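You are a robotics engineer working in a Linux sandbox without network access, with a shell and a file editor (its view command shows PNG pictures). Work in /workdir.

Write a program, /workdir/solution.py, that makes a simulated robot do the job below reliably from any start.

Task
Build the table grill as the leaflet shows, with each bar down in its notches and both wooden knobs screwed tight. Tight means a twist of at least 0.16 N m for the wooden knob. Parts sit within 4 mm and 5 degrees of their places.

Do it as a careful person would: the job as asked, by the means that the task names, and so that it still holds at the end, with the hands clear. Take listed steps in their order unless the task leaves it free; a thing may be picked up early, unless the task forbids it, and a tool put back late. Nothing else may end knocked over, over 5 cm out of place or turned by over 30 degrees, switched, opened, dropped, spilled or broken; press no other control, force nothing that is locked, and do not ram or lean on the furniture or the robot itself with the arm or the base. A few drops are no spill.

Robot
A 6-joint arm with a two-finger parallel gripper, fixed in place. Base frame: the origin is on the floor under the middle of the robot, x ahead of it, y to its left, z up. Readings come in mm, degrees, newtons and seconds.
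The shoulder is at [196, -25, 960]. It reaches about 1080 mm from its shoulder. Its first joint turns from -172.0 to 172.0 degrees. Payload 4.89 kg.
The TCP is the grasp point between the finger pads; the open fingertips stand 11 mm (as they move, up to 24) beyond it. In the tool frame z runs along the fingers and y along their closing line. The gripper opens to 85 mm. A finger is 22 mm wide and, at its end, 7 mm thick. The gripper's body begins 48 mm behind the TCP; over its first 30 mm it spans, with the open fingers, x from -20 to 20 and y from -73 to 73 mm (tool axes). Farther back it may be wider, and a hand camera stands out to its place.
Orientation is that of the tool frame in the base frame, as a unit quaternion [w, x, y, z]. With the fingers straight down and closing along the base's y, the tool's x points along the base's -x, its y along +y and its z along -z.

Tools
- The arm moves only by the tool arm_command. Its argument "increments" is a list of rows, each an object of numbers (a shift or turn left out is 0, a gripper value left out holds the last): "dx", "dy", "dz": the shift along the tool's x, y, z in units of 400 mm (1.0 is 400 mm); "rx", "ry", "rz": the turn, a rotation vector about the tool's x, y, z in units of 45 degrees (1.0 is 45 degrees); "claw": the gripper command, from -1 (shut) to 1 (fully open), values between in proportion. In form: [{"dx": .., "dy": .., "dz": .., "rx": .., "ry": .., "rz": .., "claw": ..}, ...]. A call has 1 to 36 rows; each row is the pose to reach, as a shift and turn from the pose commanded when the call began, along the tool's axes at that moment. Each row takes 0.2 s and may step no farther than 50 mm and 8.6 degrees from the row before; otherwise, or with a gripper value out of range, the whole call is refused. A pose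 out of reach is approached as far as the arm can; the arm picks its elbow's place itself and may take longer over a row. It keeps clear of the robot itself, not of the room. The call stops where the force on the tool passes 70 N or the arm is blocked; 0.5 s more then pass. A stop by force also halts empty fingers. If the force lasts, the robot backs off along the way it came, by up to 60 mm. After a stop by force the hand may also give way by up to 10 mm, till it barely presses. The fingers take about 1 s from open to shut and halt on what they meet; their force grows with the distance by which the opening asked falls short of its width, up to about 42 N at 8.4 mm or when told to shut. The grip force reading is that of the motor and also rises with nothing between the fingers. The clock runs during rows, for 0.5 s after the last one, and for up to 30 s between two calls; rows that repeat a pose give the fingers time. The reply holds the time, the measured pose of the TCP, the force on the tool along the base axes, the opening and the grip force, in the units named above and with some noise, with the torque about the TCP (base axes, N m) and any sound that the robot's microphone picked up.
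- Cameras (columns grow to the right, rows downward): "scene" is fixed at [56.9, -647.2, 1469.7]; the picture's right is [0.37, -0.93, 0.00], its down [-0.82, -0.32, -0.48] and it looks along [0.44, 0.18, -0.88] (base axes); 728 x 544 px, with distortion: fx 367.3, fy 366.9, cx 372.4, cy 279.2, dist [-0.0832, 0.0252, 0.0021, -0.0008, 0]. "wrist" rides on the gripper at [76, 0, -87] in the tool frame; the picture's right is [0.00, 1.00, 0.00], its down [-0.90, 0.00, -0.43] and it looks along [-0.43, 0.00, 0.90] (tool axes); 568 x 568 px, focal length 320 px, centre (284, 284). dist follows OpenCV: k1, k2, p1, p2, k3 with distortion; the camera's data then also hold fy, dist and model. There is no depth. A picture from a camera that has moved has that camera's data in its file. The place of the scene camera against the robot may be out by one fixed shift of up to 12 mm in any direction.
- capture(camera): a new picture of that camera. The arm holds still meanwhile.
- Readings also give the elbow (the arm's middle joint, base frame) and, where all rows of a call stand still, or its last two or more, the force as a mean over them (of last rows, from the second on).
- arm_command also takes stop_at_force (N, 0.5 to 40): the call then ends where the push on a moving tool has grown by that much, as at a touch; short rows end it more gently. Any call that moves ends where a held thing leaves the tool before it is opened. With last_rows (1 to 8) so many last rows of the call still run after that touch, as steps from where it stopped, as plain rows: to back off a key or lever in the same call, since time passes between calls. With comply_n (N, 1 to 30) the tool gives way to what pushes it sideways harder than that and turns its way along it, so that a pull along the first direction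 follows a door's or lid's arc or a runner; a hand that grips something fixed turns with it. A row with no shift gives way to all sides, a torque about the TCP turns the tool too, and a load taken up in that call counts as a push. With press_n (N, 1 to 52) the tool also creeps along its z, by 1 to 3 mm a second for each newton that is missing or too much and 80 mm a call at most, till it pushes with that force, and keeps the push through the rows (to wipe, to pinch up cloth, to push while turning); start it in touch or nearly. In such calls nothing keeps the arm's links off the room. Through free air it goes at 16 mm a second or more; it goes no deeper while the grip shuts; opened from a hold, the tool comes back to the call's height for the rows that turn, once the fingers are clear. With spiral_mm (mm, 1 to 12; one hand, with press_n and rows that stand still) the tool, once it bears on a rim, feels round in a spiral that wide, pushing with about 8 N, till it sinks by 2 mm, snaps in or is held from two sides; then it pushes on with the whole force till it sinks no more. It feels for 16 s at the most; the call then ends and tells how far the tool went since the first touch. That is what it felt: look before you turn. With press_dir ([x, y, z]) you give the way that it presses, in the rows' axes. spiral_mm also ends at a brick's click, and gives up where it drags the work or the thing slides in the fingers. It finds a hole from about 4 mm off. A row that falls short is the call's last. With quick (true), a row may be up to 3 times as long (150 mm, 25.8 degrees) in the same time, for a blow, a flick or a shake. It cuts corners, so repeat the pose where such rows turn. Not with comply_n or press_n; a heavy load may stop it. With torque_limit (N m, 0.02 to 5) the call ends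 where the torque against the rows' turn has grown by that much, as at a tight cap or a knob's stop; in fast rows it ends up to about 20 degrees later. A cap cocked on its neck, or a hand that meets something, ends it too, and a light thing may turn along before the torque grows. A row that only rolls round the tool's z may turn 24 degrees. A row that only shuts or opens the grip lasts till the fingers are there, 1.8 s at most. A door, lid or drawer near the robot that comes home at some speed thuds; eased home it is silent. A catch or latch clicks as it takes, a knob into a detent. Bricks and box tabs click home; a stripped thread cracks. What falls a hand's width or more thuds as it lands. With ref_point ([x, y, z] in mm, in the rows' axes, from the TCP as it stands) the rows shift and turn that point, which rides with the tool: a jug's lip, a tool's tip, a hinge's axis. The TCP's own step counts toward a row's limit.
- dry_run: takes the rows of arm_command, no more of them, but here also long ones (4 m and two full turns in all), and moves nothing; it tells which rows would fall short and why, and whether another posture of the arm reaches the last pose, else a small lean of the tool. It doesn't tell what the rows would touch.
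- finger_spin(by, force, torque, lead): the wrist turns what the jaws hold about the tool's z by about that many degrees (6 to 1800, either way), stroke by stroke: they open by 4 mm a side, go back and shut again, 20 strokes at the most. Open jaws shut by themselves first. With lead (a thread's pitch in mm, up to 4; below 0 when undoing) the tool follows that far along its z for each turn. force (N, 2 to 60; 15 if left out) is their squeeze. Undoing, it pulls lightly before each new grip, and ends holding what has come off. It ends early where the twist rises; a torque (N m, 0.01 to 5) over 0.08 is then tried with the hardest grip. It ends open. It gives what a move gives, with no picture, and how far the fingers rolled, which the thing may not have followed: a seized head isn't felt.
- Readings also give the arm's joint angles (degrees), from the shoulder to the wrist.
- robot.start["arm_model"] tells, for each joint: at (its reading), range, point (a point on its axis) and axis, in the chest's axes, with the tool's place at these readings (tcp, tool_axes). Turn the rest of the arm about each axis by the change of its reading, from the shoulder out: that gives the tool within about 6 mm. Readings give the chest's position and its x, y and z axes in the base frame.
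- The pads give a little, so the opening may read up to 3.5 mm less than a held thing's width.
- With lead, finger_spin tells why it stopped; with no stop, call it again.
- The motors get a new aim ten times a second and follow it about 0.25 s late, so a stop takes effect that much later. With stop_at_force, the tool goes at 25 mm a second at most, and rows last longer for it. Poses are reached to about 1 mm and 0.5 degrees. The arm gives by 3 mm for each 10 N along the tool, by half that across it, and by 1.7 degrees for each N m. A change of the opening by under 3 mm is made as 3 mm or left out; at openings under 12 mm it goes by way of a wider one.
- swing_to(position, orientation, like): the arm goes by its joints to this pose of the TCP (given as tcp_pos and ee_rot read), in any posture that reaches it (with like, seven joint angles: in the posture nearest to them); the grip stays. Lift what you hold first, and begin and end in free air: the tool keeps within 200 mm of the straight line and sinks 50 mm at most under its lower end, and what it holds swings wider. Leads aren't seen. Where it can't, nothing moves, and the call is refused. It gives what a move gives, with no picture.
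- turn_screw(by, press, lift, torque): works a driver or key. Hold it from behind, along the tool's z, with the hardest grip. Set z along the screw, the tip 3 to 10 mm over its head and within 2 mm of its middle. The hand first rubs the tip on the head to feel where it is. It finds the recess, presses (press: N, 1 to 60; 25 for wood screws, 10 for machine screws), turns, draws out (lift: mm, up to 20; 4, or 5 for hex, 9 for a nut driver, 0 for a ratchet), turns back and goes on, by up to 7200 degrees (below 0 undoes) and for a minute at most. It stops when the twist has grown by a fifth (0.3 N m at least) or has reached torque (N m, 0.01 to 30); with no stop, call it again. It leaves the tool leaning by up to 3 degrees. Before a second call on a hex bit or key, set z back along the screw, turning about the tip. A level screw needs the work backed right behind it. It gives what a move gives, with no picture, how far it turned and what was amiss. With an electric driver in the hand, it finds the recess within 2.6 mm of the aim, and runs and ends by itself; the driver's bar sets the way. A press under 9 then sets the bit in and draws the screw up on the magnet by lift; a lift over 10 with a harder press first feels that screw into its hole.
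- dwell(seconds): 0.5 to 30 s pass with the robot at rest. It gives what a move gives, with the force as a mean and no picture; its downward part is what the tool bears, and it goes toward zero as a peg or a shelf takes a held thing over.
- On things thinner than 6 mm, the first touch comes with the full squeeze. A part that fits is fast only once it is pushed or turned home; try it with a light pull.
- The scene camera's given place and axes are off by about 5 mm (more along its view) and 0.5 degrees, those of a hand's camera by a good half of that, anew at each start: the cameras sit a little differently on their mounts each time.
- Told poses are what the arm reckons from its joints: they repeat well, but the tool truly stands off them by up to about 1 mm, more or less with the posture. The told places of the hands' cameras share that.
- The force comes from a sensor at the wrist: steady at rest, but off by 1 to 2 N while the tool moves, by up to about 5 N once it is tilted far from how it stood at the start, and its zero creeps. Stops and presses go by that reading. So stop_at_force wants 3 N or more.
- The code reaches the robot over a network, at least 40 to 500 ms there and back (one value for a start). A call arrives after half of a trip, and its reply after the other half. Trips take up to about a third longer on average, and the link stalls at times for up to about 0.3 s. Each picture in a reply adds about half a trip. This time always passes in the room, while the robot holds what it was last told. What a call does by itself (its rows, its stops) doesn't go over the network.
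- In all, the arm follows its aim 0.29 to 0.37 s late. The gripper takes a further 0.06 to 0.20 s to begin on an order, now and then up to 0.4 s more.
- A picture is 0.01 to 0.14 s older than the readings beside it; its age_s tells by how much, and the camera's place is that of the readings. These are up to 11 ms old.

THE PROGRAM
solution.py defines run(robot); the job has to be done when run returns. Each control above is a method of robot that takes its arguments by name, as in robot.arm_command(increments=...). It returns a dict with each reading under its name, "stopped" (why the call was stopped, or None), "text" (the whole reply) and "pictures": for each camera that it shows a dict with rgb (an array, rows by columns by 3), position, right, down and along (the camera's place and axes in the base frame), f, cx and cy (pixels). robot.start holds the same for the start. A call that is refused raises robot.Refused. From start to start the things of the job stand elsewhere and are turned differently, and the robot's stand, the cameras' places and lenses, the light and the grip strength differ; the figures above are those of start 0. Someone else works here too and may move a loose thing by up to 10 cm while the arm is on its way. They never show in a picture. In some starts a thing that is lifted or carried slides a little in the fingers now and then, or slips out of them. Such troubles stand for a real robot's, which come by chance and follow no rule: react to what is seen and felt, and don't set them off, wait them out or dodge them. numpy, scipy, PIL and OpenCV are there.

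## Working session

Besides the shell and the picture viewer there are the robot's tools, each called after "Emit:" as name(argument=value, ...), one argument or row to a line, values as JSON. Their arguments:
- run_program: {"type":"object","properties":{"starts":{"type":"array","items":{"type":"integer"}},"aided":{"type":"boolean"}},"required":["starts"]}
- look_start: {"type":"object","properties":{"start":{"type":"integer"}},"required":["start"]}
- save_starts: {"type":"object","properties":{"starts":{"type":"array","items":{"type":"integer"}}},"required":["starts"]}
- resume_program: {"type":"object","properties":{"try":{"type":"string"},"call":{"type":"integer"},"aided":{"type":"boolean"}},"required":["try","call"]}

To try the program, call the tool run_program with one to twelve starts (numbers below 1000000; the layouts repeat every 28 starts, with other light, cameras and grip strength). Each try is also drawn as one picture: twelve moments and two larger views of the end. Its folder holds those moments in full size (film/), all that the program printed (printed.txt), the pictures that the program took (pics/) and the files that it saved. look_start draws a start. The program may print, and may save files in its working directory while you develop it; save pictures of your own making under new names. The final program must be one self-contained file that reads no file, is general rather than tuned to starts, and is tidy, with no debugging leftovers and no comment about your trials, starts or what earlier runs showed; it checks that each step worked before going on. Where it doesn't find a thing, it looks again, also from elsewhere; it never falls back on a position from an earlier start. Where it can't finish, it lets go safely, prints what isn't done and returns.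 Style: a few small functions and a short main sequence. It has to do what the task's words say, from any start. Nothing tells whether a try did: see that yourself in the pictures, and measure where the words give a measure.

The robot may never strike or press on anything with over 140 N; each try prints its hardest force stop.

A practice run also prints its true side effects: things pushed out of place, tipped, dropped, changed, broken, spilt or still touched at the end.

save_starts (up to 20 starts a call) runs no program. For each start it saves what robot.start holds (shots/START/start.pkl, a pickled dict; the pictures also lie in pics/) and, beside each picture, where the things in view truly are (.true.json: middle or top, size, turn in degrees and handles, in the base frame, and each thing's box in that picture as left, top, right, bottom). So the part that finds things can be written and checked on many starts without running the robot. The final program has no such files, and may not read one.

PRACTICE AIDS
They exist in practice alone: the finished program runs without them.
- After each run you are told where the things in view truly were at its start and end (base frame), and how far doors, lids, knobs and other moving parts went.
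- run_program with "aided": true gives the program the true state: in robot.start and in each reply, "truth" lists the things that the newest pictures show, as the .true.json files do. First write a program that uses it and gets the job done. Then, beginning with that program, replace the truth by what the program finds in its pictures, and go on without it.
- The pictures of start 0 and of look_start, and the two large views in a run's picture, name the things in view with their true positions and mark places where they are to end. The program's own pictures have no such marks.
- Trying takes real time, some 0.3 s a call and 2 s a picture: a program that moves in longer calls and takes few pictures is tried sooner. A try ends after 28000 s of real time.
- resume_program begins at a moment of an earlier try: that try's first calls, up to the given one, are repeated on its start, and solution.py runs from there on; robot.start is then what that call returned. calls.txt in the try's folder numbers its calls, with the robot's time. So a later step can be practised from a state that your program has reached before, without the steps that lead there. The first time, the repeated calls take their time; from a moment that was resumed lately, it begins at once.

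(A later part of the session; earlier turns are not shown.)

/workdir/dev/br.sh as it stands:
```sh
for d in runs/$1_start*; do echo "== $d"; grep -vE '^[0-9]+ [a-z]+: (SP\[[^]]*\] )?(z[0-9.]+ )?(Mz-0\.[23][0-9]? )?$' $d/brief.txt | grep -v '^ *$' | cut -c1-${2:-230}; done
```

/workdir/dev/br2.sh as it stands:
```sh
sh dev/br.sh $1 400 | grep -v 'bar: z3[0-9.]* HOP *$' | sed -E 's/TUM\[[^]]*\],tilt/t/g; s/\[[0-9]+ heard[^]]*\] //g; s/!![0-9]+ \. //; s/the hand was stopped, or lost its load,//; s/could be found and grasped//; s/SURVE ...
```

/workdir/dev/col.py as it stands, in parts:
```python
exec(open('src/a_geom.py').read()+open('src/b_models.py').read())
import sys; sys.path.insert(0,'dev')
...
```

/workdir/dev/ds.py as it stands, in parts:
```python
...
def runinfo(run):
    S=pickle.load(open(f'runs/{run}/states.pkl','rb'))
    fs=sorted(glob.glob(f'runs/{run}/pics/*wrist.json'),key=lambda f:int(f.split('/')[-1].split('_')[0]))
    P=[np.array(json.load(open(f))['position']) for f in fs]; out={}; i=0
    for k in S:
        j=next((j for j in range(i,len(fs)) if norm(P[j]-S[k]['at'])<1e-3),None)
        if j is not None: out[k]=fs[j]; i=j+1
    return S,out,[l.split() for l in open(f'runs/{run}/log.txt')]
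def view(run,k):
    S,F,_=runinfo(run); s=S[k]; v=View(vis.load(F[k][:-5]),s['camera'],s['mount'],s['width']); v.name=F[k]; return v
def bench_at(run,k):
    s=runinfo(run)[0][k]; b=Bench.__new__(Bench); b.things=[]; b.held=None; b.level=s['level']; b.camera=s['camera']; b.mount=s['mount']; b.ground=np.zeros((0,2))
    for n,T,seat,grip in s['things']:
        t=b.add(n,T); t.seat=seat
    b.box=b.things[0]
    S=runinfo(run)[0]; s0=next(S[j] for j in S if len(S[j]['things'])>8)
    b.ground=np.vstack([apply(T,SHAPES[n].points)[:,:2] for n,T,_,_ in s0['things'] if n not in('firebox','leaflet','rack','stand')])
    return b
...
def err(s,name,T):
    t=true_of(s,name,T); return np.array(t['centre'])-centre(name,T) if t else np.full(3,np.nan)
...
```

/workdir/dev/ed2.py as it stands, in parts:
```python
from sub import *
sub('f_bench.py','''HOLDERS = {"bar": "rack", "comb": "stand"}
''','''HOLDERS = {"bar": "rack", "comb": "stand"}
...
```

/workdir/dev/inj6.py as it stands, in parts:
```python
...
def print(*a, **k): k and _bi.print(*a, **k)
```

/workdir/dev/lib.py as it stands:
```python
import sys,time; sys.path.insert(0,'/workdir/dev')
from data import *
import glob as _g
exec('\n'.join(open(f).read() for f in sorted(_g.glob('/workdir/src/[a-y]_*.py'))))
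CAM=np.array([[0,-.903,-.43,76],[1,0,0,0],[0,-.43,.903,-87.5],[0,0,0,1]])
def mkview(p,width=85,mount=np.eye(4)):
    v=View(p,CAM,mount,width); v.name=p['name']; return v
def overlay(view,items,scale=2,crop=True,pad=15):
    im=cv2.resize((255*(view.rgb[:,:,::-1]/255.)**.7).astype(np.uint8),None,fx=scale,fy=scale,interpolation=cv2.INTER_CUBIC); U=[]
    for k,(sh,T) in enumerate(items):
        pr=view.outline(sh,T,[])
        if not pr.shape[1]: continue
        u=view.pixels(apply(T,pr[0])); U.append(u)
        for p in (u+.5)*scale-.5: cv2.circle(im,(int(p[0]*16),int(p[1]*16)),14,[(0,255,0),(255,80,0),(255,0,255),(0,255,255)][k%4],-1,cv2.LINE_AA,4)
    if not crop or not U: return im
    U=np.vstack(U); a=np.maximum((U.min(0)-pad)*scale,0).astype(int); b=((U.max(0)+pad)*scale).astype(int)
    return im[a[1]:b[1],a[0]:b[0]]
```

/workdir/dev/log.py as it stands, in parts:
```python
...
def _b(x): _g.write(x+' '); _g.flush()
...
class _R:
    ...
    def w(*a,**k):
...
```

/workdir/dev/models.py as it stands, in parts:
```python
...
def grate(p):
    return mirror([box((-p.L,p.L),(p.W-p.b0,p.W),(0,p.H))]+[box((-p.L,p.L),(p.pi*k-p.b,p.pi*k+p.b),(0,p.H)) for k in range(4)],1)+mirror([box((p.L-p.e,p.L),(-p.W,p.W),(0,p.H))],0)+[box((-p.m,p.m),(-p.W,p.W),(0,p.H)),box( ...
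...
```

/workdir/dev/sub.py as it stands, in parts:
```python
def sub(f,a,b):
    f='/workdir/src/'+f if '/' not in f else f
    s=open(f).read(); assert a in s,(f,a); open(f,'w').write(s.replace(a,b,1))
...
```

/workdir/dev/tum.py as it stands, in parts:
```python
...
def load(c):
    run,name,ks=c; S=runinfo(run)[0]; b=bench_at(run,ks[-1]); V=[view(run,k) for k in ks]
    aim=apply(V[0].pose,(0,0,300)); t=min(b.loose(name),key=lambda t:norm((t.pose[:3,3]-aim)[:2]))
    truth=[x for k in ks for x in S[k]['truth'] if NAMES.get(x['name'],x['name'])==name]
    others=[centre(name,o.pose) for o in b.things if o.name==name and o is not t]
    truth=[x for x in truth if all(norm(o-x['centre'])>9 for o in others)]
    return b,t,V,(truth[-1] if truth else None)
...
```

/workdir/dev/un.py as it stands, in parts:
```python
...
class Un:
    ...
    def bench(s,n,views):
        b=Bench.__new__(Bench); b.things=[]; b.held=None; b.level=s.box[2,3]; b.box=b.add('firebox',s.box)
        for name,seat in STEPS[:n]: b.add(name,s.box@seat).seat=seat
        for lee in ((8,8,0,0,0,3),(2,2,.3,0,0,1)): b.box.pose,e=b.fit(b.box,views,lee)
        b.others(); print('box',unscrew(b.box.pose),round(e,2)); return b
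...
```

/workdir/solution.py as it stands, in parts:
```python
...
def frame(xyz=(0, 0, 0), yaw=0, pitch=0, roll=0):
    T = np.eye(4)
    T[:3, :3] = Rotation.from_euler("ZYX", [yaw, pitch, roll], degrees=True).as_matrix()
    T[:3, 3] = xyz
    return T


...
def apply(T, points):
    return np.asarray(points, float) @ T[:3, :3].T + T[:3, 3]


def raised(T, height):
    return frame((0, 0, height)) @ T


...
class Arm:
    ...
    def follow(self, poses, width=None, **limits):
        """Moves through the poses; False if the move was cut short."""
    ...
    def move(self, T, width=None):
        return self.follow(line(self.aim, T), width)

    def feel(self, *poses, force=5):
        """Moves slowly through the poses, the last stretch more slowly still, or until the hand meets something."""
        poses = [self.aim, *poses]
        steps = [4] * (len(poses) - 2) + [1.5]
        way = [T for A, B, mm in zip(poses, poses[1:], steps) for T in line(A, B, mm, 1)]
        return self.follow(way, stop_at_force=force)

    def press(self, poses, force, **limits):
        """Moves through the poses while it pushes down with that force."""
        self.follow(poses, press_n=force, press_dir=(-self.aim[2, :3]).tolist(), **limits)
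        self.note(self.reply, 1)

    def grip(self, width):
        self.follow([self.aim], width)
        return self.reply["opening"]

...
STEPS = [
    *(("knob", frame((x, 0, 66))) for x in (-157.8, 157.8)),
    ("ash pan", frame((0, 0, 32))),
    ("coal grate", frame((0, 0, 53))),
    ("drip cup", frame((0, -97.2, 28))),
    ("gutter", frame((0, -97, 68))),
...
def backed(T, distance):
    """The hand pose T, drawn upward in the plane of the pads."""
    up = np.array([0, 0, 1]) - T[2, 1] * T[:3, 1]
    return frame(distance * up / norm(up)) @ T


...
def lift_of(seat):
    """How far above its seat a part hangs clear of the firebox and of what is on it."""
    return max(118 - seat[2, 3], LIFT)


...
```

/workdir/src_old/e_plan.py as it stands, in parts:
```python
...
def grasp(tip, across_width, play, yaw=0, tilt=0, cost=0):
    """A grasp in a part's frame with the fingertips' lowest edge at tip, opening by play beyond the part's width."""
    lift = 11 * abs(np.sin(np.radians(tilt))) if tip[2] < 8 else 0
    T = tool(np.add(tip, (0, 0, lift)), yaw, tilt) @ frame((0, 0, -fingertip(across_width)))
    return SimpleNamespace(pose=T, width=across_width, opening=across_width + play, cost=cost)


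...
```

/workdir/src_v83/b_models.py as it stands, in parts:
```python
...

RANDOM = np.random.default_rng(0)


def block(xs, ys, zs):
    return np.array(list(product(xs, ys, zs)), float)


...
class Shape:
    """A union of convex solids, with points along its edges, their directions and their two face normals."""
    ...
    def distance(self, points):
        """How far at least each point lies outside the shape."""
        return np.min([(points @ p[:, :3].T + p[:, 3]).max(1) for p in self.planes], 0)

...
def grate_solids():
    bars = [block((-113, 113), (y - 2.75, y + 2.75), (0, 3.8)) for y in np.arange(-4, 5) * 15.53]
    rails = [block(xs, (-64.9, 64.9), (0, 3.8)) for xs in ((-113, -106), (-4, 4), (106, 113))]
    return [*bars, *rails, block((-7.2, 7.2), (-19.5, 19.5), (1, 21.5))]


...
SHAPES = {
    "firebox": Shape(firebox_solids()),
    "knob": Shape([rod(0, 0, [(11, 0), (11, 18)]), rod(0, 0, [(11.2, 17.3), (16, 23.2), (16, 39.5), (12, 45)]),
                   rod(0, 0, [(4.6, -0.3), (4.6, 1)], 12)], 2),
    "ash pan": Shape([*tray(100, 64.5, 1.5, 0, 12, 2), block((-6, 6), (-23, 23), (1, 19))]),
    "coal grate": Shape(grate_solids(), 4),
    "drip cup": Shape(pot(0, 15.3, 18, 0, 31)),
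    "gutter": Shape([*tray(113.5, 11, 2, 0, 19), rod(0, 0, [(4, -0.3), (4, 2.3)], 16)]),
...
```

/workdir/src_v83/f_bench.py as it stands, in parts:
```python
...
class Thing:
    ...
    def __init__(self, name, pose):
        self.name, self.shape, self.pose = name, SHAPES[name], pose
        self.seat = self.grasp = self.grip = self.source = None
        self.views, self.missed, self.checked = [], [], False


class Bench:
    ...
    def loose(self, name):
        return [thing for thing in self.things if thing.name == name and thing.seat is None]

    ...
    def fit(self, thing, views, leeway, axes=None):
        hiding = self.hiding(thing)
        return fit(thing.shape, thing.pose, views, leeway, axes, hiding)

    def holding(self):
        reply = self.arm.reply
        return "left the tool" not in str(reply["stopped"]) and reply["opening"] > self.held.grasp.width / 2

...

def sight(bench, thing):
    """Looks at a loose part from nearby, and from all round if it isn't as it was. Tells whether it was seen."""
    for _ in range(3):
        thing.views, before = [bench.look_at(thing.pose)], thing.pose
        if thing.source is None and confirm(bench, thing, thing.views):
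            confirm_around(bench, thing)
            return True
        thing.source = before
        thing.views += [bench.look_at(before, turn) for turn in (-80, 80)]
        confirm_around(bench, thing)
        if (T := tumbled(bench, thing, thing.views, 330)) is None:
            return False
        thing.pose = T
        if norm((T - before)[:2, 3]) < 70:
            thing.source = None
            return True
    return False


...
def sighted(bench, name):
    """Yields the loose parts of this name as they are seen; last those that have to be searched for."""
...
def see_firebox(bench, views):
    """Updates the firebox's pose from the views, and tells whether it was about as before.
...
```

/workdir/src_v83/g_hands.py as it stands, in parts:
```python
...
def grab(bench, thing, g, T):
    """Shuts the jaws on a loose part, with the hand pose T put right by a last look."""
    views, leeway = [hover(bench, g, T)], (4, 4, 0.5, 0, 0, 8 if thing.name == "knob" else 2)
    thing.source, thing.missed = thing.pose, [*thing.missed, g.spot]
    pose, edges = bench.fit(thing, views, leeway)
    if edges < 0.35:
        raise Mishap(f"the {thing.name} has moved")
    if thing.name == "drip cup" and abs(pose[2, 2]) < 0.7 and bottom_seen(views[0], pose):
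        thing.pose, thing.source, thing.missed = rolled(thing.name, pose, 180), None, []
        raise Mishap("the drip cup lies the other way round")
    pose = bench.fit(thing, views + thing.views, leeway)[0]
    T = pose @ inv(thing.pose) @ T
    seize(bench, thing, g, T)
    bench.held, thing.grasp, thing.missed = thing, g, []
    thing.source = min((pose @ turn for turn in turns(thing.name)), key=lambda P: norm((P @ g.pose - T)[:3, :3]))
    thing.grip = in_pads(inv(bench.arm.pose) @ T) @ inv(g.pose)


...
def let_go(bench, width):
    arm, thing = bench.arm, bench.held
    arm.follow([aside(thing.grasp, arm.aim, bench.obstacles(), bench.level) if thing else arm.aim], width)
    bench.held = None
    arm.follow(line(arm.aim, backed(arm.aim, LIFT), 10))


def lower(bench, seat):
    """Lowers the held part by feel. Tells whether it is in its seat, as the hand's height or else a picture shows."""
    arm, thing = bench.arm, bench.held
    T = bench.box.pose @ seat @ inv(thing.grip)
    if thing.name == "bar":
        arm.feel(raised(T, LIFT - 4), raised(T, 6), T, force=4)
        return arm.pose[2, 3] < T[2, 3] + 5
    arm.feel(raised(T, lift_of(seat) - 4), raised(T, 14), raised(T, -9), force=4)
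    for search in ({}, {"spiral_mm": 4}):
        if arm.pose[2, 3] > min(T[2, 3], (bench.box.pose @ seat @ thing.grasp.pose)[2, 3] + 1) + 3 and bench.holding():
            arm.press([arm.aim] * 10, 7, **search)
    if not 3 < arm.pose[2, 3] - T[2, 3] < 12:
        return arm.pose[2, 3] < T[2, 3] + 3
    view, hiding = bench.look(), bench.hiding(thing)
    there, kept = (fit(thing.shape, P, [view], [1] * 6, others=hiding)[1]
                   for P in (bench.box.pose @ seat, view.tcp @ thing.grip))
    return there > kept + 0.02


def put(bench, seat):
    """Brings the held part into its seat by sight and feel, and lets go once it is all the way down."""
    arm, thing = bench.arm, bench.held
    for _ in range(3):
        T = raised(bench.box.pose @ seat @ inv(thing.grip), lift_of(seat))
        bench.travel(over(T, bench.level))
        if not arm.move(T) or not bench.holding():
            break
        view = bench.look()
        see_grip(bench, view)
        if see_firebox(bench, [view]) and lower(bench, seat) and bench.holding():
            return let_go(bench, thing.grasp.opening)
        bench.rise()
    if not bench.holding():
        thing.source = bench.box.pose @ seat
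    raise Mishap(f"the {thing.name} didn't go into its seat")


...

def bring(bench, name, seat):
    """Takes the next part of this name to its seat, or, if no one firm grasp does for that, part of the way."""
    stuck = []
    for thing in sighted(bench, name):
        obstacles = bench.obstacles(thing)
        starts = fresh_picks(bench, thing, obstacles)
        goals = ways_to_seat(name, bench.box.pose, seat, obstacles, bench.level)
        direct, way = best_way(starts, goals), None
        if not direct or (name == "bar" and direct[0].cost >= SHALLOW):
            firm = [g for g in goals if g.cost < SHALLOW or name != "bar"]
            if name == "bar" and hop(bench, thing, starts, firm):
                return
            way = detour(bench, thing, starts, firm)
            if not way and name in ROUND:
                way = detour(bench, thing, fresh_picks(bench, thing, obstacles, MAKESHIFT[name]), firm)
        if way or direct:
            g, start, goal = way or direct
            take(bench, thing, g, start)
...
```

View /workdir/t.png

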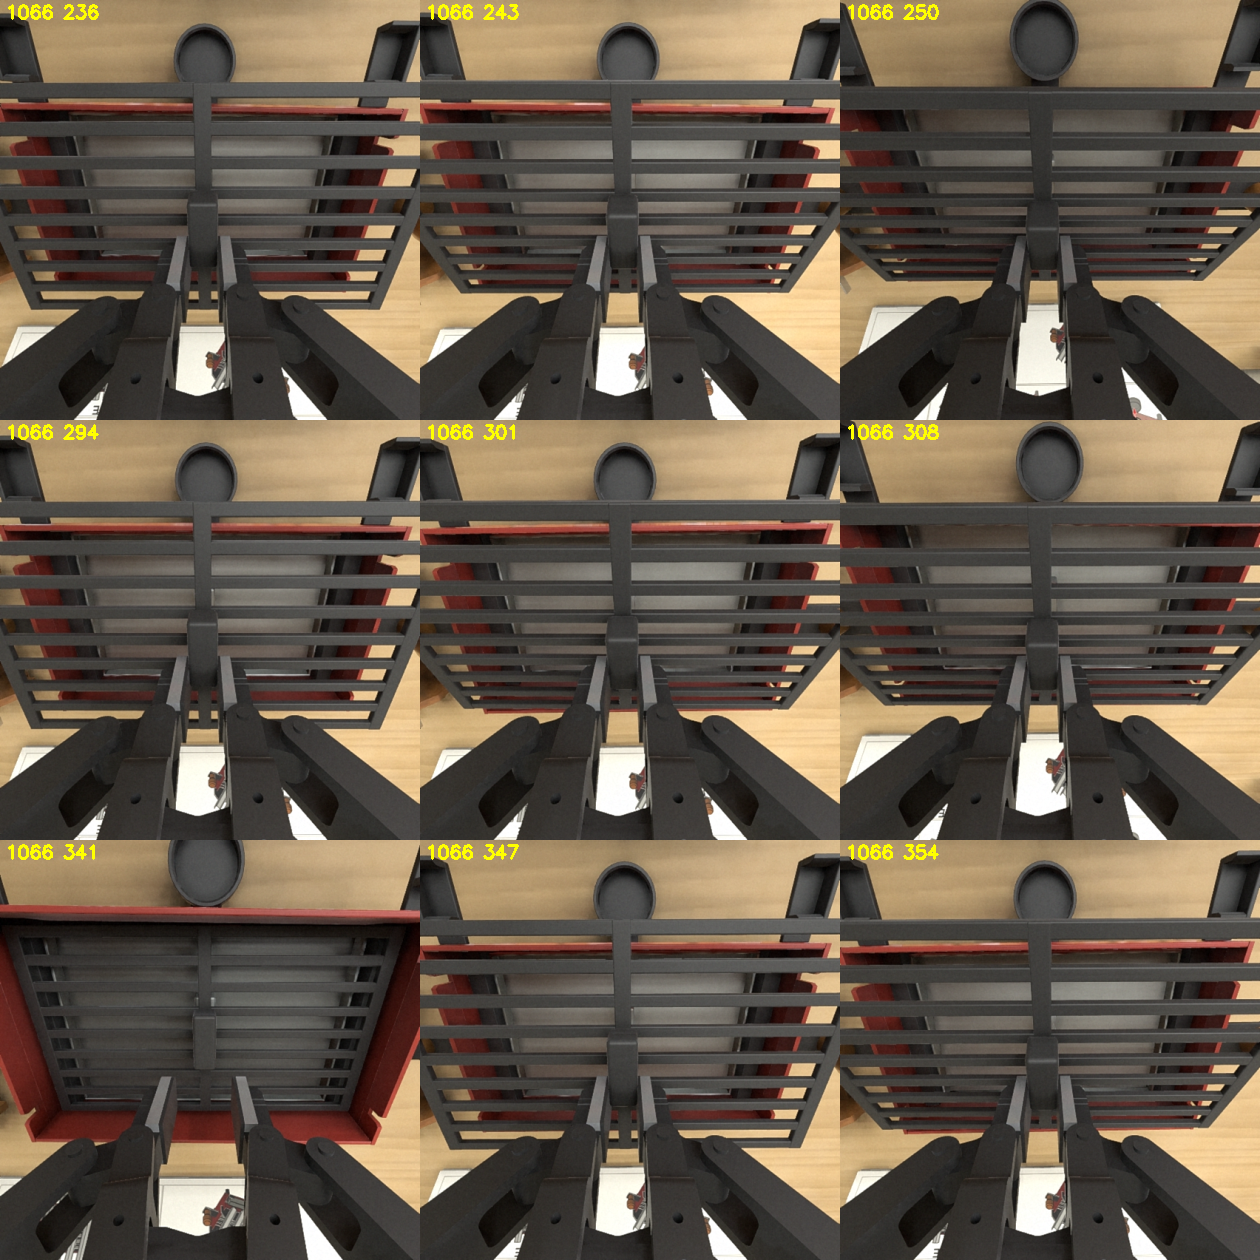

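```bash
cd /workdir && export OMP_NUM_THREADS=1 OPENBLAS_NUM_THREADS=1 && sed -n 90,130p dev/log.py; python - <<'E'
import glob,re
for f in sorted(glob.glob('runs/0[4-7]*/log.txt')):
    L=open(f).read()
    for m in re.finditer(r'build_in (coal grate)(.*?)(?=build_in|\Z)',L,re.S):
        s=m.group(2); g=re.search(r'grasp (\d+) w(\S+) lean (\d+)',s); h=re.search(r'in hand true (.*)',s)
        if g and h and int(g.group(3))>=25: print(f[5:-8],g.groups(),h.group(1),'SP'*('spiral' in s),'PRESS'*('press_' in s))
E
```

```text
        d=(np.array(t['centre'])-_mid(th.name,N))@view.tcp[:3,:3]; dt=t['tilt']-np.degrees(np.arccos(N[2,2]*.99999)); _log('  in hand true',d,round(dt))
        if norm(d)>3 or abs(dt)>2: _b(f'T({_v(d)};{dt:.0f})')
    g0=th.grip; _S.fits=[]; _sg(bench,view); (a,_),(c,d)=_S.fits[0],_S.fits[-1]
    if th.grip is not g0 or c>a+.04: _b(('SLID' if th.grip is not g0 else 'H')+f'{a*100:.0f}/{c*100:.0f}({_v(d)})')
_lo=lower
def lower(bench,seat):
    _S.fits=[]; r=_lo(bench,seat)
    if _S.fits: _b('SITS%.0f/%.0f'%(_S.fits[0][0]*100,_S.fits[1][0]*100))
    return r
_lg=let_go
def let_go(bench,w):
    if bench.held:
        z=(inv(bench.box.pose)@bench.arm.pose@bench.held.grip)[2,3]; _log('  let go at z',round(z,1)); _b(f'z{z:.1f}')
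    return _lg(bench,w)
_init=Bench.__init__
def _i(s,r): _init(s,r); _S.bench=s
Bench.__init__=_i
_run=run
def run(robot):
    try: _run(_R(robot))
    except SystemExit: print('aborted')
    finally: _b(f'\nEND {_S.n} t{_S.t:.0f} cpu{_time.process_time():.0f}\n'); _log('END cpu',round(_time.process_time()))
_at=attempt; _S.lost=0; _S.patience=1
def attempt(action,bench,*d):
    n=_S.n; ok=_at(action,bench,*d)
    _S.lost=_S.lost+1 if not ok and open('brief.txt').read().endswith('grasped ') else 0
    if _S.lost>=_S.patience: _b('ABORT'); raise SystemExit
    return ok
041_start45 ('8', '14.4', '38') [2.3 2.7 0.8] -1  
042_start30 ('22', '39', '38') [-2.1 -0.   0.6] 0 SP PRESS
042_start51 ('6', '14.4', '30') [1.3 1.3 2.8] 0  
043_start46 ('6', '14.4', '30') [ 4.7 -0.9  6.6] 1 SP PRESS
043_start54 ('6', '14.4', '30') [-1.2  0.3  0.7] 0 SP PRESS
045_start85 ('22', '39', '38') [1.4 0.1 1.8] 0  
045_start89 ('6', '14.4', '30') [ 0.6 -2.9  0.5] 0  
046_start93 ('6', '14.4', '30') [0.6 2.  0.8] 0  
046_start97 ('6', '14.4', '30') [ 0.9 -0.5 -0.7] 0  
049_start1006 ('6', '14.4', '30') [3.7 0.2 6.9] 2 SP PRESS
050_start1009 ('22', '39', '38') [-2.5  1.6 -1.3] 0  
054_start1031 ('6', '14.4', '30') [-0.  -2.5  0.5] 0  
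057_start1031 ('6', '14.4', '30') [-0.5 -1.8  0.2] 0  
061_start1038 ('22', '39', '38') [-0.4  1.   0.9] 0  
064_start5 ('6', '14.4', '30') [ 0.4 -0.3 -0.2] 0  
066_start13 ('6', '14.4', '30') [ 0.7 -0.6  0.5] -1  
066_start6 ('20', '39', '30') [-2.9  0.5  0. ] 0  
067_start13 ('6', '14.4', '30') [ 0.8 -0.7 -0.2] 0  
067_start6 ('20', '39', '30') [-1.5  0.5  0.3] 0  
068_start17 ('8', '14.4', '38') [ 1.2 -0.  -0.4] 0  
```

```bash
cd /workdir && diff src_v67/g_hands.py src_v71/g_hands.py | cut -c1-170 | head -120; python - <<'E'
import glob,json,numpy as np,re
seen={}
for f in sorted(glob.glob('shots/*/pics/000_scene.true.json')):
    s=int(f.split('/')[1]); seen.setdefault(s%28,f)
print(len(seen))
for k,f in sorted(seen.items()):
    d=json.load(open(f)); d=d if isinstance(d,list) else d.get('things',d)
    print(k,[(t['name'][-5:],round(t.get('turn',t.get('yaw',0)))) for t in d if t['name'] in('grill firebox','fat gutter','comb stand')],end=' | ')
E
```

```text
24,25c24,27
<     if not arrived and arm.pose[2, 3] > T[2, 3] + 2.5:
<         raise Mishap(f"the hand met something above the {thing.name}")
---
>     if not arrived and (short := arm.pose[2, 3] - T[2, 3]) > 2.5:
>         if thing.name != "comb" or g.cost >= 40 or short > 13:
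>             raise Mishap(f"the hand met something above the {thing.name}")
>         arm.move(backed(arm.pose, 4.5))  # Enough of a comb stands out above another that leans on it.
32a35,41
> def bottom_seen(view, T):
>     """Whether the cup shows its even bottom where, at T, it would show its rim round the darker inside."""
>     inside, rim = (np.median(sample(view.logs, view.pixels(apply(T, rod(0, 0, rings)))[None]).mean(2))
>                    for rings in ([(4, 31), (8, 31), (12, 31)], [(16.2, 31)]))
>     return apply(inv(T), view.pose[:3, 3])[2] > 70 and rim < inside + 0.15
> 
> 
40,44c49,51
<     if thing.name == "drip cup" and abs(pose[2, 2]) < 0.7:
<         flipped = rolled(thing.name, pose, 180)
<         if np.subtract(*(evidence(P, outlines_of(thing.shape, P, views)) for P in (flipped, pose))) > 0:
<             thing.pose, thing.source, thing.missed = flipped, None, []
<             raise Mishap("the drip cup lies the other way round")
---
>     if thing.name == "drip cup" and abs(pose[2, 2]) < 0.7 and bottom_seen(views[0], pose):
>         thing.pose, thing.source, thing.missed = rolled(thing.name, pose, 180), None, []
>         raise Mishap("the drip cup lies the other way round")
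172,173c179,180
<     rim = ConvexHull(bench.ground).equations
<     return (apply(T, thing.shape.points[::15])[:, :2] @ rim[:, :2].T + rim[:, 2]).max()
---
>     points = apply(T, thing.shape.points[::15])[:, :2]
>     return np.r_[bench.ground.min(0) - points, points - bench.ground.max(0)].max()
261c268
<     allowed, rim = sunk(thing.pose) + 2, max(astray(bench, thing, thing.pose), 25)
---
>     allowed, rim = sunk(thing.pose) + 2, max(astray(bench, thing, thing.pose) + 5, 25)
28
0 [('rebox', -122), ('utter', -139)] | 1 [('rebox', 84), ('utter', 88), ('stand', -88)] | 2 [('rebox', -90), ('utter', -87), ('stand', -94)] | 3 [('rebox', -85), ('utter', -96)] | 4 [('rebox', 76), ('utter', 84)] | 5 [('rebox', -91), ('utter', -108)] | 6 [('rebox', -79), ('utter', -86), ('stand', -100)] | 7 [('rebox', -90), ('utter', -90)] | 8 [('rebox', -99), ('utter', -90)] | 9 [('rebox', -97), ('utter', -86)] | 10 [('rebox', -90), ('utter', 87), ('stand', -83)] | 11 [('rebox', -89), ('utter', 93)] | 12 [('rebox', -87), ('utter', -83), ('stand', -87)] | 13 [('rebox', -100), ('utter', -92), ('stand', -105)] | 14 [('rebox', -80), ('utter', -99), ('stand', -104)] | 15 [('rebox', -90), ('utter', -84), ('stand', -81)] | 16 [('rebox', -85), ('utter', -3), ('stand', -76)] | 17 [('rebox', -96), ('utter', 79), ('stand', -92)] | 18 [('rebox', -101), ('utter', -87), ('stand', -106)] | 19 [('rebox', -87), ('utter', 86), ('stand', -84)] | 20 [('rebox', -87), ('utter', -70), ('stand', -79)] | 21 [('rebox', -91), ('utter', -92), ('stand', -95)] | 22 [('rebox', -99), ('utter', -92)] | 23 [('rebox', -86), ('utter', -89), ('stand', -84)] | 24 [('rebox', -93), ('utter', -88), ('stand', -95)] | 25 [('rebox', -87), ('utter', -108), ('stand', -80)] | 26 [('rebox', 91), ('utter', -90)] | 27 [('rebox', -105), ('utter',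 -87)] | 
```

```bash
cd /workdir && export OMP_NUM_THREADS=1 OPENBLAS_NUM_THREADS=1 && cat > dev/gr1.py <<'E'
from ds import *
seen={}
for d in sorted(glob.glob('runs/0[3-8]*')):
    if os.path.exists(d+'/states.pkl') if (os:=__import__('os')) else 0:
        seen.setdefault(int(d.split('start')[1])%28,[]).append(d[5:])
for k,runs in sorted(seen.items()):
    for run in runs:
        try:
            S=runinfo(run)[0]; j=next(j for j in S if len(S[j]['things'])>14); b=bench_at(run,j)
        except Exception as e: continue
        G=b.ground; (c,wh,a)=cv2.minAreaRect(G.astype(np.float32)); C=cv2.boxPoints((c,wh,a))
        print(k,'angle %.0f'%((a+45)%90-45),'front beyond AABB %.0f'%(G[:,0].min()-C[:,0].min()),'xmin %.0f'%G[:,0].min(),end=' | '); break
E
python dev/gr1.py
```

```text
0 angle -43 front beyond AABB 41 xmin 306 | 1 angle -11 front beyond AABB 158 xmin 635 | 2 angle -7 front beyond AABB 63 xmin 654 | 3 angle -1 front beyond AABB 9 xmin 615 | 4 angle -3 front beyond AABB 12 xmin 501 | 5 angle 0 front beyond AABB 3 xmin 567 | 6 angle 3 front beyond AABB 2 xmin 540 | 7 angle 2 front beyond AABB 3 xmin 658 | 8 angle 2 front beyond AABB 7 xmin 563 | 9 angle -1 front beyond AABB 17 xmin 564 | 10 angle 2 front beyond AABB 7 xmin 510 | 11 angle -1 front beyond AABB 4 xmin 614 | 12 angle 15 front beyond AABB 52 xmin 623 | 13 angle -8 front beyond AABB 54 xmin 509 | 14 angle -2 front beyond AABB 0 xmin 608 | 15 angle -5 front beyond AABB 62 xmin 559 | 16 angle 2 front beyond AABB 22 xmin 659 | 17 angle -2 front beyond AABB 3 xmin 633 | 18 angle 1 front beyond AABB 1 xmin 652 | 19 angle -4 front beyond AABB 68 xmin 560 | 20 angle 2 front beyond AABB 6 xmin 510 | 21 angle -7 front beyond AABB 88 xmin 519 | 22 angle -8 front beyond AABB 136 xmin 570 | 23 angle -2 front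 beyond AABB 28 xmin 631 | 24 angle -4 front beyond AABB 55 xmin 651 | 25 angle 5 front beyond AABB 34 xmin 518 | 26 angle -5 front beyond AABB 56 xmin 591 | 27 angle 0 front beyond AABB 1 xmin 549 | 
```

```bash
cd /workdir/dev && export OMP_NUM_THREADS=1 OPENBLAS_NUM_THREADS=1 && python - <<'E'
from sub import *
sub('g_hands.py','''    points = apply(T, thing.shape.points[::15])[:, :2]
    return np.r_[bench.ground.min(0) - points, points - bench.ground.max(0)].max()
''','''    rim = ConvexHull(bench.ground).equations
    return (apply(T, thing.shape.points[::15])[:, :2] @ rim[:, :2].T + rim[:, 2]).max()
''')
sub('b_models.py','''RANDOM = np.random.default_rng(0)
''','''RANDOM = np.random.default_rng(0)
GRATE_PITCH = 15.53
''')
sub('b_models.py','np.arange(-4, 5) * 15.53]','np.arange(-4, 5) * GRATE_PITCH]')
sub('b_models.py','''    "drip cup": Shape(pot''','''    "grate handle": Shape([block((-7.2, 7.2), (-19.5, 19.5), (4, 21.5))], 2),
    "drip cup": Shape(pot''')
sub('f_bench.py','''def sight(bench, thing):''','''def by_handle(bench, grate):
    """The grate's pose as its handle shows it: all the rest looks much the same when shifted by a bar or two."""
    poses, hiding = [grate.pose @ frame((0, k * GRATE_PITCH, 0)) for k in range(-3, 4)], bench.hiding(grate)
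    return max(poses, key=lambda T: sum(fit(shape, T, grate.views, [0.5] * 6, others=hiding)[1]
                                        for shape in (grate.shape, SHAPES["grate handle"])))


def sight(bench, thing):''')
sub('f_bench.py','''        self.seat = self.grasp = self.grip = self.source = None
        self.views, self.missed, self.checked = [], [], False
''','''        self.seat = self.grasp = self.grip = self.source = self.checked = None
        self.views, self.missed = [], []
''')
sub('g_hands.py','''    bench.held, thing.grasp, thing.missed = thing, g, []
''','''    bench.held, thing.grasp, thing.missed, thing.checked = thing, g, [], None
''')
sub('g_hands.py','''            arm.press([arm.aim] * 10, 7, **search)
''','''            arm.press([arm.aim] * 10, 7, **search)
            bench.box.source = bench.box.pose
''')
sub('g_hands.py','''        if see_firebox(bench, [view]) and lower(bench, seat) and bench.holding():
            return let_go(bench, thing.grasp.opening)
''','''        down = see_firebox(bench, [view]) and lower(bench, seat)
        if not bench.holding():
            break
        if down:
            return let_go(bench, thing.grasp.opening)
''')
sub('g_hands.py','''def bring(bench, name, seat):''','''def fallen_into(bench, thing, seat):
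    """Whether a loose part lies in that seat, and hasn't been found wanting there."""
    T = inv(bench.box.pose @ seat) @ thing.pose
    return thing.checked is None and T[2, 2] > 0.99 and thing.shape.distance(apply(T, thing.shape.points)).max() < 3


def bring(bench, name, seat):''')
sub('g_hands.py','''    for thing in sighted(bench, name):
        obstacles''','''    for thing in sighted(bench, name):
        if name == "coal grate":
            thing.pose = by_handle(bench, thing)
        if fallen_into(bench, thing, seat):
            thing.seat = seat
            return
        obstacles''')
E
cd .. && cat src/*.py > solution.py && python dev/lint.py; cat > dev/gr2.py <<'E'
from ds import *
from multiprocessing import Pool; import os
def job(run):
    try: S,F,L=runinfo(run)
    except Exception: return []
    out=[]
    for i,l in enumerate(L):
        if l[2:6]==['sight','coal','grate','True']:
            k=int(l[0]); nxt=min((j for j in S if j>k),default=None)
            if nxt is None or k not in F: continue
            ks=[j for j in S if j<=k][-3:] if L[i-1][2]=='tumbled' else [k]
            if any(j not in F for j in ks): continue
            b=bench_at(run,nxt); g=b.loose('coal grate')
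            if not g: continue
            g=g[0]; g.views=[view(run,j) for j in ks]; hid=b.hiding(g); e=err(S[k],'coal grate',g.pose)
            sc=np.array([[fit(sh,g.pose@frame((0,k*GRATE_PITCH,0)),g.views,[.5]*6,others=hid)[1] for sh in (g.shape,SHAPES['grate handle'])] for k in range(-3,4)])
            t=sc.sum(1); out.append((t[3]-np.delete(t,3).max(),run,k,len(ks),sc[3].round(2).tolist(),round(norm(e),1)))
    return out
if __name__=='__main__':
    R=sorted(sum(Pool(2).map(job,[d[5:] for d in sorted(glob.glob('runs/0[4-7]*')) if os.path.exists(d+'/states.pkl')],1),[]))
    print(len(R),np.percentile([r[0] for r in R],[5,50]).round(2).tolist())
    for r in R[:10]: print('%.2f'%r[0],*r[1:])
E
time python dev/gr2.py
```

```text
154 [0.23, 0.32]
0.19 068_start4 133 1 [0.81, 0.19] 1.7
0.21 041_start39 178 1 [0.8, 0.26] 2.3
0.21 056_start1009 120 1 [0.8, 0.29] 2.1
0.21 068_start17 171 1 [0.82, 0.25] 2.0
0.21 059_start5 164 1 [0.79, 0.25] 0.5
0.21 067_start13 159 1 [0.78, 0.18] 1.5
0.21 068_start0 138 1 [0.78, 0.21] 2.0
0.23 064_start11 206 1 [0.8, 0.3] 1.2
0.23 059_start8 259 1 [0.81, 0.18] 1.1
0.23 046_start97 136 1 [0.8, 0.21] 1.6
real	2m45.651s
user	5m20.618s
sys	0m3.584s
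```

```bash
cd /workdir && cat > dev/inj7.py <<'E'

# ---- dev: each part drops once just above its seat
def _inject(steps):
    global lower, fallen_into
    STEPS[:] = [STEPS[i] for i in steps]
    old, old_f = lower, fallen_into
    def lower(b, seat):
        t, arm = b.held, b.arm
        if hasattr(t, 'dropped') or t.name == 'knob': return old(b, seat)
        t.dropped = 1; T = b.box.pose @ seat @ inv(t.grip)
        arm.feel(raised(T, lift_of(seat) - 4), raised(T, 3 if t.name == 'bar' else 14), force=4)
        arm.follow([arm.aim], t.grasp.opening); arm.move(backed(arm.aim, 45)); arm.grip(0); arm.move(raised(arm.aim, -3)); _b('DROP')
        b.box.source = b.box.pose
        return False
    def fallen_into(b, t, seat):
        r = old_f(b, t, seat); d = t.shape.distance(apply(inv(b.box.pose @ seat) @ t.pose, t.shape.points)).max()
        if d < 30: _b(f'FELL{r:d}/{d:.1f}')
        return r
import builtins as _bi
def print(*a, **k): k and _bi.print(*a, **k)
E
cat src/*.py dev/log.py dev/inj7.py > solution.py; echo "_inject(range(10))" >> solution.py; cd /tmp && python3 -c "import sys; sys.path.insert(0,'/workdir'); import solution"
```

```text
(no output)
```

Emit:
run_program(
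  starts=[1064,1066,1062,1059],
  aided=true,
)

```text
start 1064: the program ran to its end; ended at 1486 s after 425 calls; force stops 0; side effects: none; picture: runs/085_start1064/film.png
truly, at the start (base frame, mm): grill firebox middle [802.0, -349.0, 793.0], turned -122.0 degrees; ash pan middle [959.0, -25.0, 759.0], turned -107.0 degrees; coal grate middle [1116.0, -149.0, 760.0], turned 52.0 degrees; notched comb middle [638.0, -214.0, 781.0], turned -142.0 degrees; notched comb middle [662.0, -244.0, 781.0], turned -142.0 degrees; grill bar middle [654.0, -610.0, 791.0], turned -135.0 degrees; grill bar middle [627.0, -637.0, 791.0], turned -135.0 degrees; grill bar middle [601.0, -664.0, 791.0], turned -135.0 degrees; grill bar middle [574.0, -691.0, 791.0], turned -135.0 degrees; grill bar middle [547.0, -718.0, 791.0], turned -135.0 degrees; grill bar middle [520.0, -745.0, 791.0], turned -135.0 degrees; drip cup middle [506.0, -425.0, 765.0], turned -46.0 degrees; fat gutter middle [399.0, -425.0, 759.0], turned -139.0 degrees; wooden knob middle [501.0, -311.0, 766.0], turned 128.0 degrees; wooden knob middle [417.0, -604.0, 766.0], turned -41.0 degrees; comb stand middle [650.0, -229.0, 758.0], turned -142.0 degrees
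truly, at the end (base frame, mm): grill firebox middle [801.0, -350.0, 793.0], turned -122.0 degrees; ash pan middle [822.0, -363.0, 791.0], turned -122.0 degrees; coal grate middle [822.0, -363.0, 813.0], turned 58.0 degrees; notched comb middle [865.0, -389.0, 839.0], turned 58.0 degrees; notched comb middle [780.0, -336.0, 834.0], turned 58.0 degrees; grill bar middle [872.0, -281.0, 853.0], turned -122.0 degrees; grill bar middle [851.0, -313.0, 853.0], turned -122.0 degrees; grill bar middle [601.0, -664.0, 791.0], turned -135.0 degrees; grill bar middle [574.0, -691.0, 791.0], turned -135.0 degrees; grill bar middle [547.0, -718.0, 791.0], turned -135.0 degrees; grill bar middle [520.0, -745.0, 791.0], turned -135.0 degrees; drip cup middle [739.0, -311.0, 793.0], turned -24.0 degrees; fat gutter middle [740.0, -311.0, 827.0], turned -122.0 degrees; wooden knob middle [906.0, -229.0, 839.0], turned 89.0 degrees; wooden knob middle [738.0, -496.0, 839.0], turned -131.0 degrees; comb stand middle [650.0, -229.0, 758.0], turned -142.0 degrees

start 1066: the program ran to its end; ended at 1400 s after 376 calls; force stops 0; side effects: none; picture: runs/085_start1066/film.png
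truly, at the start (base frame, mm): grill firebox middle [880.0, 50.0, 793.0], turned -90.0 degrees; ash pan middle [772.0, 366.0, 759.0], turned 90.0 degrees; coal grate middle [995.0, 420.0, 760.0], turned -14.0 degrees; notched comb middle [685.0, 45.0, 781.0], turned -94.0 degrees; notched comb middle [723.0, 43.0, 781.0], turned -94.0 degrees; grill bar middle [931.0, -174.0, 791.0], turned -94.0 degrees; grill bar middle [928.0, -212.0, 791.0], turned -94.0 degrees; grill bar middle [926.0, -250.0, 791.0], turned -94.0 degrees; grill bar middle [924.0, -288.0, 791.0], turned -94.0 degrees; grill bar middle [921.0, -326.0, 791.0], turned -94.0 degrees; grill bar middle [919.0, -363.0, 791.0], turned -94.0 degrees; drip cup middle [762.0, -178.0, 765.0], turned 147.0 degrees; fat gutter middle [669.0, -231.0, 759.0], turned -87.0 degrees; wooden knob middle [780.0, -328.0, 766.0], turned 27.0 degrees; wooden knob middle [804.0, -458.0, 766.0], turned -60.0 degrees; comb stand middle [704.0, 44.0, 758.0], turned -94.0 degrees
truly, at the end (base frame, mm): grill firebox middle [882.0, 47.0, 793.0], turned -89.0 degrees; ash pan middle [906.0, 48.0, 791.0], turned 91.0 degrees; coal grate middle [907.0, 49.0, 813.0], turned 90.0 degrees; notched comb middle [856.0, 47.0, 885.0], turned -89.0 degrees; notched comb middle [856.0, 47.0, 834.0], turned -89.0 degrees; grill bar middle [931.0, -174.0, 791.0], turned -94.0 degrees; grill bar middle [928.0, -212.0, 791.0], turned -94.0 degrees; grill bar middle [926.0, -250.0, 791.0], turned -94.0 degrees; grill bar middle [924.0, -288.0, 791.0], turned -94.0 degrees; grill bar middle [921.0, -326.0, 791.0], turned -94.0 degrees; grill bar middle [919.0, -363.0, 791.0], turned -94.0 degrees; drip cup middle [809.0, 47.0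, 793.0], turned 171.0 degrees; fat gutter middle [810.0, 46.0, 827.0], turned -89.0 degrees; wooden knob middle [904.0, 206.0, 839.0], turned -74.0 degrees; wooden knob middle [908.0, -110.0, 839.0], turned -97.0 degrees; comb stand middle [704.0, 44.0, 758.0], turned -94.0 degrees

start 1062: the program ran to its end; ended at 962 s after 245 calls; force stops 0; side effects: none; picture: runs/085_start1062/film.png
truly, at the start (base frame, mm): grill firebox middle [912.0, 175.0, 793.0], turned 91.0 degrees; ash pan middle [676.0, 412.0, 759.0], turned 76.0 degrees; coal grate middle [913.0, 549.0, 760.0], turned 145.0 degrees; notched comb middle [653.0, 115.0, 781.0], turned -74.0 degrees; notched comb middle [689.0, 125.0, 781.0], turned -74.0 degrees; grill bar middle [839.0, -100.0, 791.0], turned -79.0 degrees; grill bar middle [847.0, -138.0, 791.0], turned -79.0 degrees; grill bar middle [854.0, -175.0, 791.0], turned -79.0 degrees; grill bar middle [861.0, -212.0, 791.0], turned -79.0 degrees; grill bar middle [868.0, -250.0, 791.0], turned -79.0 degrees; grill bar middle [875.0, -287.0, 791.0], turned -79.0 degrees; drip cup middle [696.0, -140.0, 765.0], turned 106.0 degrees; fat gutter middle [615.0, -208.0, 759.0], turned -90.0 degrees; wooden knob middle [769.0, 18.0, 766.0], turned -81.0 degrees; wooden knob middle [691.0, -261.0, 766.0], turned 21.0 degrees
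truly, at the end (base frame, mm): grill firebox middle [889.0, 175.0, 793.0], turned 81.0 degrees; ash pan middle [865.0, 179.0, 791.0], turned 81.0 degrees; coal grate middle [865.0, 180.0, 813.0], turned 81.0 degrees; notched comb middle [653.0, 115.0, 781.0], turned -74.0 degrees; notched comb middle [689.0, 125.0, 781.0], turned -74.0 degrees; grill bar middle [839.0, -100.0, 791.0], turned -79.0 degrees; grill bar middle [847.0, -138.0, 791.0], turned -79.0 degrees; grill bar middle [854.0, -175.0, 791.0], turned -79.0 degrees; grill bar middle [861.0, -212.0, 791.0], turned -79.0 degrees; grill bar middle [868.0, -250.0, 791.0], turned -79.0 degrees; grill bar middle [875.0, -287.0, 791.0], turned -79.0 degrees; drip cup middle [960.0, 164.0, 793.0], turned 115.0 degrees; fat gutter middle [615.0, -208.0, 759.0], turned -90.0 degrees; wooden knob middle [839.0, 23.0, 839.0], turned -81.0 degrees; wooden knob middle [889.0, 335.0, 839.0], turned -77.0 degrees; leaflet middle [1160.0, 186.0, 883.0], turned -91.0 degrees

start 1059: the program ran to its end; ended at 1472 s after 368 calls; force stops 0; side effects: none; picture: runs/085_start1059/film.png
truly, at the start (base frame, mm): grill firebox middle [891.0, 160.0, 793.0], turned -86.0 degrees; ash pan middle [710.0, 498.0, 759.0], turned -88.0 degrees; coal grate middle [926.0, 523.0, 760.0], turned -21.0 degrees; notched comb middle [646.0, 178.0, 781.0], turned -84.0 degrees; notched comb middle [684.0, 183.0, 781.0], turned -84.0 degrees; grill bar middle [878.0, -105.0, 791.0], turned -89.0 degrees; grill bar middle [878.0, -143.0, 791.0], turned -89.0 degrees; grill bar middle [878.0, -181.0, 791.0], turned -89.0 degrees; grill bar middle [879.0, -219.0, 791.0], turned -89.0 degrees; grill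 bar middle [879.0, -257.0, 791.0], turned -89.0 degrees; grill bar middle [879.0, -295.0, 791.0], turned -89.0 degrees; drip cup middle [687.0, -290.0, 765.0], turned 167.0 degrees; fat gutter middle [749.0, -294.0, 759.0], turned -89.0 degrees; wooden knob middle [662.0, -130.0, 766.0], turned 119.0 degrees; wooden knob middle [716.0, -53.0, 766.0], turned -176.0 degrees
truly, at the end (base frame, mm): grill firebox middle [883.0, 155.0, 793.0], turned -82.0 degrees; ash pan middle [907.0, 159.0, 791.0], turned -81.0 degrees; coal grate middle [908.0, 159.0, 813.0], turned -81.0 degrees; notched comb middle [957.0, 167.0, 839.0], turned -82.0 degrees; notched comb middle [858.0, 152.0, 834.0], turned -81.0 degrees; grill bar middle [878.0, -105.0, 791.0], turned -89.0 degrees; grill bar middle [878.0, -143.0, 791.0], turned -89.0 degrees; grill bar middle [878.0, -181.0, 791.0], turned -89.0 degrees; grill bar middle [879.0, -219.0, 791.0], turned -89.0 degrees; grill bar middle [879.0, -257.0, 791.0], turned -89.0 degrees; grill bar middle [879.0, -295.0, 791.0], turned -89.0 degrees; drip cup middle [811.0, 144.0, 793.0], turned -143.0 degrees; fat gutter middle [811.0, 145.0, 827.0], turned -82.0 degrees; wooden knob middle [931.0, 3.0, 839.0], turned 176.0 degrees; wooden knob middle [884.0, 315.0, 839.0], turned 6.0 degrees; comb stand middle [665.0, 181.0, 758.0], turned -84.0 degrees
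```

```bash
cd /workdir && sh dev/br2.sh 085 | cut -c1-2200
```

```text
/085_start1059| |28 knob: DRAG [49 in row 6: the held thing left the too 732,-52,898] !!49  as it rose |49 knob: TUM DETOUR SETDOWN z15.3 |71 knob: t90/92 z74.0 Mz-0.3 |143 pan: DROP !!161 the ash pan didn't go into its seat |161 pan: t0/1 FELL1/1.7 |173 grate: DROP !!190 the coal grate didn't go into its seat |190 grate: t0/1 FELL1/1.1 |202 cup: DROP !!220 the drip cup didn't go into its seat |220 cup: t0/1 FELL1/0.7 |232 gutter: !!238 the gutter has moved |238 gutter: t0/1 t0/2 DROP !!265 the gutter didn't go into its seat |265 gutter: t0/1 FELL1/1.2 |277 comb: DROP !!294 the comb didn't go into its seat |294 comb: t0/1 FELL1/0.5 |306 comb: DROP !!323 the comb didn't go into its seat |323 comb: TUM unseen SEEK TUM TUM !!368 no comb  ABORT |END 368 t1471 cpu399|
/085_start1062| |28 knob: DRAG DETOUR SETDOWN z15.5 |53 knob: t90/90 z74.4 Mz-0.31 |127 pan: DROP !!145 the ash pan didn't go into its seat |145 pan: t0/1 FELL1/0.9 |157 grate: [166 in row 6: the held thing left the too 906,539,890] !!166  as it rose |166 grate: t0/1 [179 in row 6: the held thing left the too 906,539,901] !!179  as it rose |179 grate: t0/1 T(2,0,5;1) SLID53/79(0,0,2,0,0,0) DROP !!200 the coal grate didn't go into its seat |200 grate: t0/1 FELL1/1.0 |212 cup: H67/73(0,0,-3,0,-2,0) DROP !!230 the drip cup didn't go into its seat |230 cup: t0/1 FELL1/1.2 !!242 the drip cup isn't in its seat |242 cup: FELL0/0.6 DETOUR DETOUR !!245 no drip cup  ABORT |END 245 t962 cpu176|
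/085_start1064| |28 knob: DETOUR SETDOWN z15.8 |42 knob: t90/91 DETOUR SETDOWN z16.1 |62 knob: t90/89 z73.7 Mz-0.31 |101 knob: z74.5 Mz-0.17 |135 pan: DROP !!153 the ash pan didn't go into its seat |153 pan: t0/1 FELL1/0.9 |165 grate: DETOUR HAUL |174 grate: t0/1 T(2,2,5;-0) SLID37/80(0,0,2,0,-1,0) DROP !!197 the coal grate didn't go into its seat |197 grate: t0/1 FELL1/1.0 |209 cup: DROP !!227 the drip cup didn't go into its seat |227 cup: t0/1 FELL1/0.6 |239 gutter: DROP !!256 the gutter didn't go into its seat |256 gutter: t0/1 FELL1/0.7 |268 comb: T(1,1,7;0) SLID71/81(0,0,2,0,-1,0) DROP !!285 the comb didn't go into its seat |285 comb: t0/1 FELL1/0.6 |297 comb: T(2,1,7;-0) SLID75/84(0,0,3,0,-1,0) DROP !!314 the comb didn't go into its seat |314 comb: t0/1 FELL1/0.6 |337 bar:  DETOUR COST100 SETDOWN z30.0 |351 bar: t0/1 DROP !!372 the bar didn't go into its seat |372 bar: t3/3 FELL1/0.9 |395 bar: DROP !!412 the bar didn't go into its seat |412 bar: t3/3 FELL1/0.9 |END 425 t1486 cpu351|
/085_start1066| |61 knob: SP[2.9,-1.3,-0.7] z73.4 !!90 the firebox has moved |108 pan: [118 in row 4: the held thing left the too 800,248,946] !!118  on its way |118 pan: t0/1 t0/1 T(1,2,7;-0) SLID40/78(0,0,2,0,0,0) DROP !!146 the ash pan didn't go into its seat |146 pan: t0/1 FELL1/2.0 |158 grate: T(0,-1,5;1) DROP !!176 the coal grate didn't go into its seat |176 grate: t0/1 FELL1/1.9 |188 cup: DROP !!206 the drip cup didn't go into its seat |206 cup: t0/2 FELL1/1.1 |218 gutter: DROP !!235 the gutter didn't go into its seat |235 gutter: t0/2 FELL1/1.5 |247 comb: DROP !!264 the comb didn't go into its seat |264 comb: TUM unseen T(2,0,7;-0) DROP !!289 the comb didn't go into its seat |289 comb: TUM unseen TUM unseen SEEK TUM TUM SEEK TUM TUM !!376 no comb  ABORT |END 376 t1400 cpu438|
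```

```bash
cd /workdir && grep -n "finger\|torque" runs/085_start1064/log.txt | cut -c1-200; cat runs/0[4-8]*/brief.txt | grep -o "Mz[-0-9.]*" | sort | uniq -c | sort -k2 | tr '\n' ' '; grep -A8 "^2[34][0-9] .*inspect" runs/085_start1062/log.txt | cut -c1-150
```

```text
54: 91  331     finger by=1080 torque=0.25 [ 906.  -228.1  869. ] F [-0.1 -0.7 -0.5] Mz 0.0 w 47.1 
55: 92  396     finger by=1080 torque=0.25 [ 906.  -228.3  866.3] F [ 0.2 -0.6 -0.3] Mz 0.0 w 47.1 
56: 93  431     finger by=1080 torque=0.25 [ 905.5 -228.2  866. ] F [-0.2 -0.7 -0.2] Mz -0.01 w 47.1 t the wrist rose to the torqu
58: 95  433     arm_co torque=0.25 [ 905.5 -228.2  866.1] F [ 0.9 -0.5 -0.1] Mz -0.31 w 31.2 row 2: the torque grew by the
86:125  557     finger by=1080 torque=0.25 [ 738.8 -496.9  868.4] F [ 0.2 -0.8 -0.1] Mz -0.01 w 47.5 
87:126  621     finger by=1080 torque=0.25 [ 738.4 -496.4  865.7] F [ 0.5 -0.6 -0.1] Mz -0.01 w 47.5 
88:127  657     finger by=1080 torque=0.25 [ 737.9 -496.   865.7] F [ 0.2 -0.8 -0.2] Mz -0.03 w 47.1 t the wrist rose to the torqu
90:129  660     arm_co torque=0.25 [ 737.9 -496.   865.8] F [ 0.3 -0.6 -0.3] Mz -0.17 w 31.2 row 3: the torque grew by the
      1 Mz-0.04       1 Mz-0.07       1 Mz-0.1       2 Mz-0.17       2 Mz-0.18       3 Mz-0.19       1 Mz-0.2       6 Mz-0.21       6 Mz-0.22       7 Mz-0.23       4 Mz-0.24       7 Mz-0.25      13 Mz-0.26      20 Mz-0.27      26 Mz-0.28      29 Mz-0.29      33 Mz-0.3      16 Mz-0.31       4 Mz-0.32 239  940 inspect drip cup
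242  958   fit firebox 4 4 0.75 [ 0.2  0.1  0.1  0.  -0.   0. ]  true[ 1.1 -1.6 -0.4] tilt0
242  958   fit drip cup 4 0.7 0.83 [ 0.2  0.5 -0.1 -0.1  0.   0. ]  true[ 0.1 -1.6 -0.9] tilt0
242  958   fit drip cup 4 5 0.87 [ 0.3  0.7 -0.2  0.3 -0.1 -4.7]  true[ 0.  -1.8 -0.8] tilt0
242  958 !! MISHAP inspect the drip cup isn't in its seat
242  958 build_in drip cup 
245  962   fit drip cup 1 10 0.88 [-0.3  0.1  0.  -0.   0.   0.4] hand true[ 0.2 -1.5 -0.8] tilt0
245  962 sight drip cup True true[ 0.2 -1.5 -0.8] tilt0 cpu0
245  962 detour drip cup starts 0 goals 2 found False cpu0
245  962 detour drip cup starts 0 goals 2 found False cpu0
245  962 !! MISHAP build_in no drip cup could be found and grasped
245  962 END cpu 176
```

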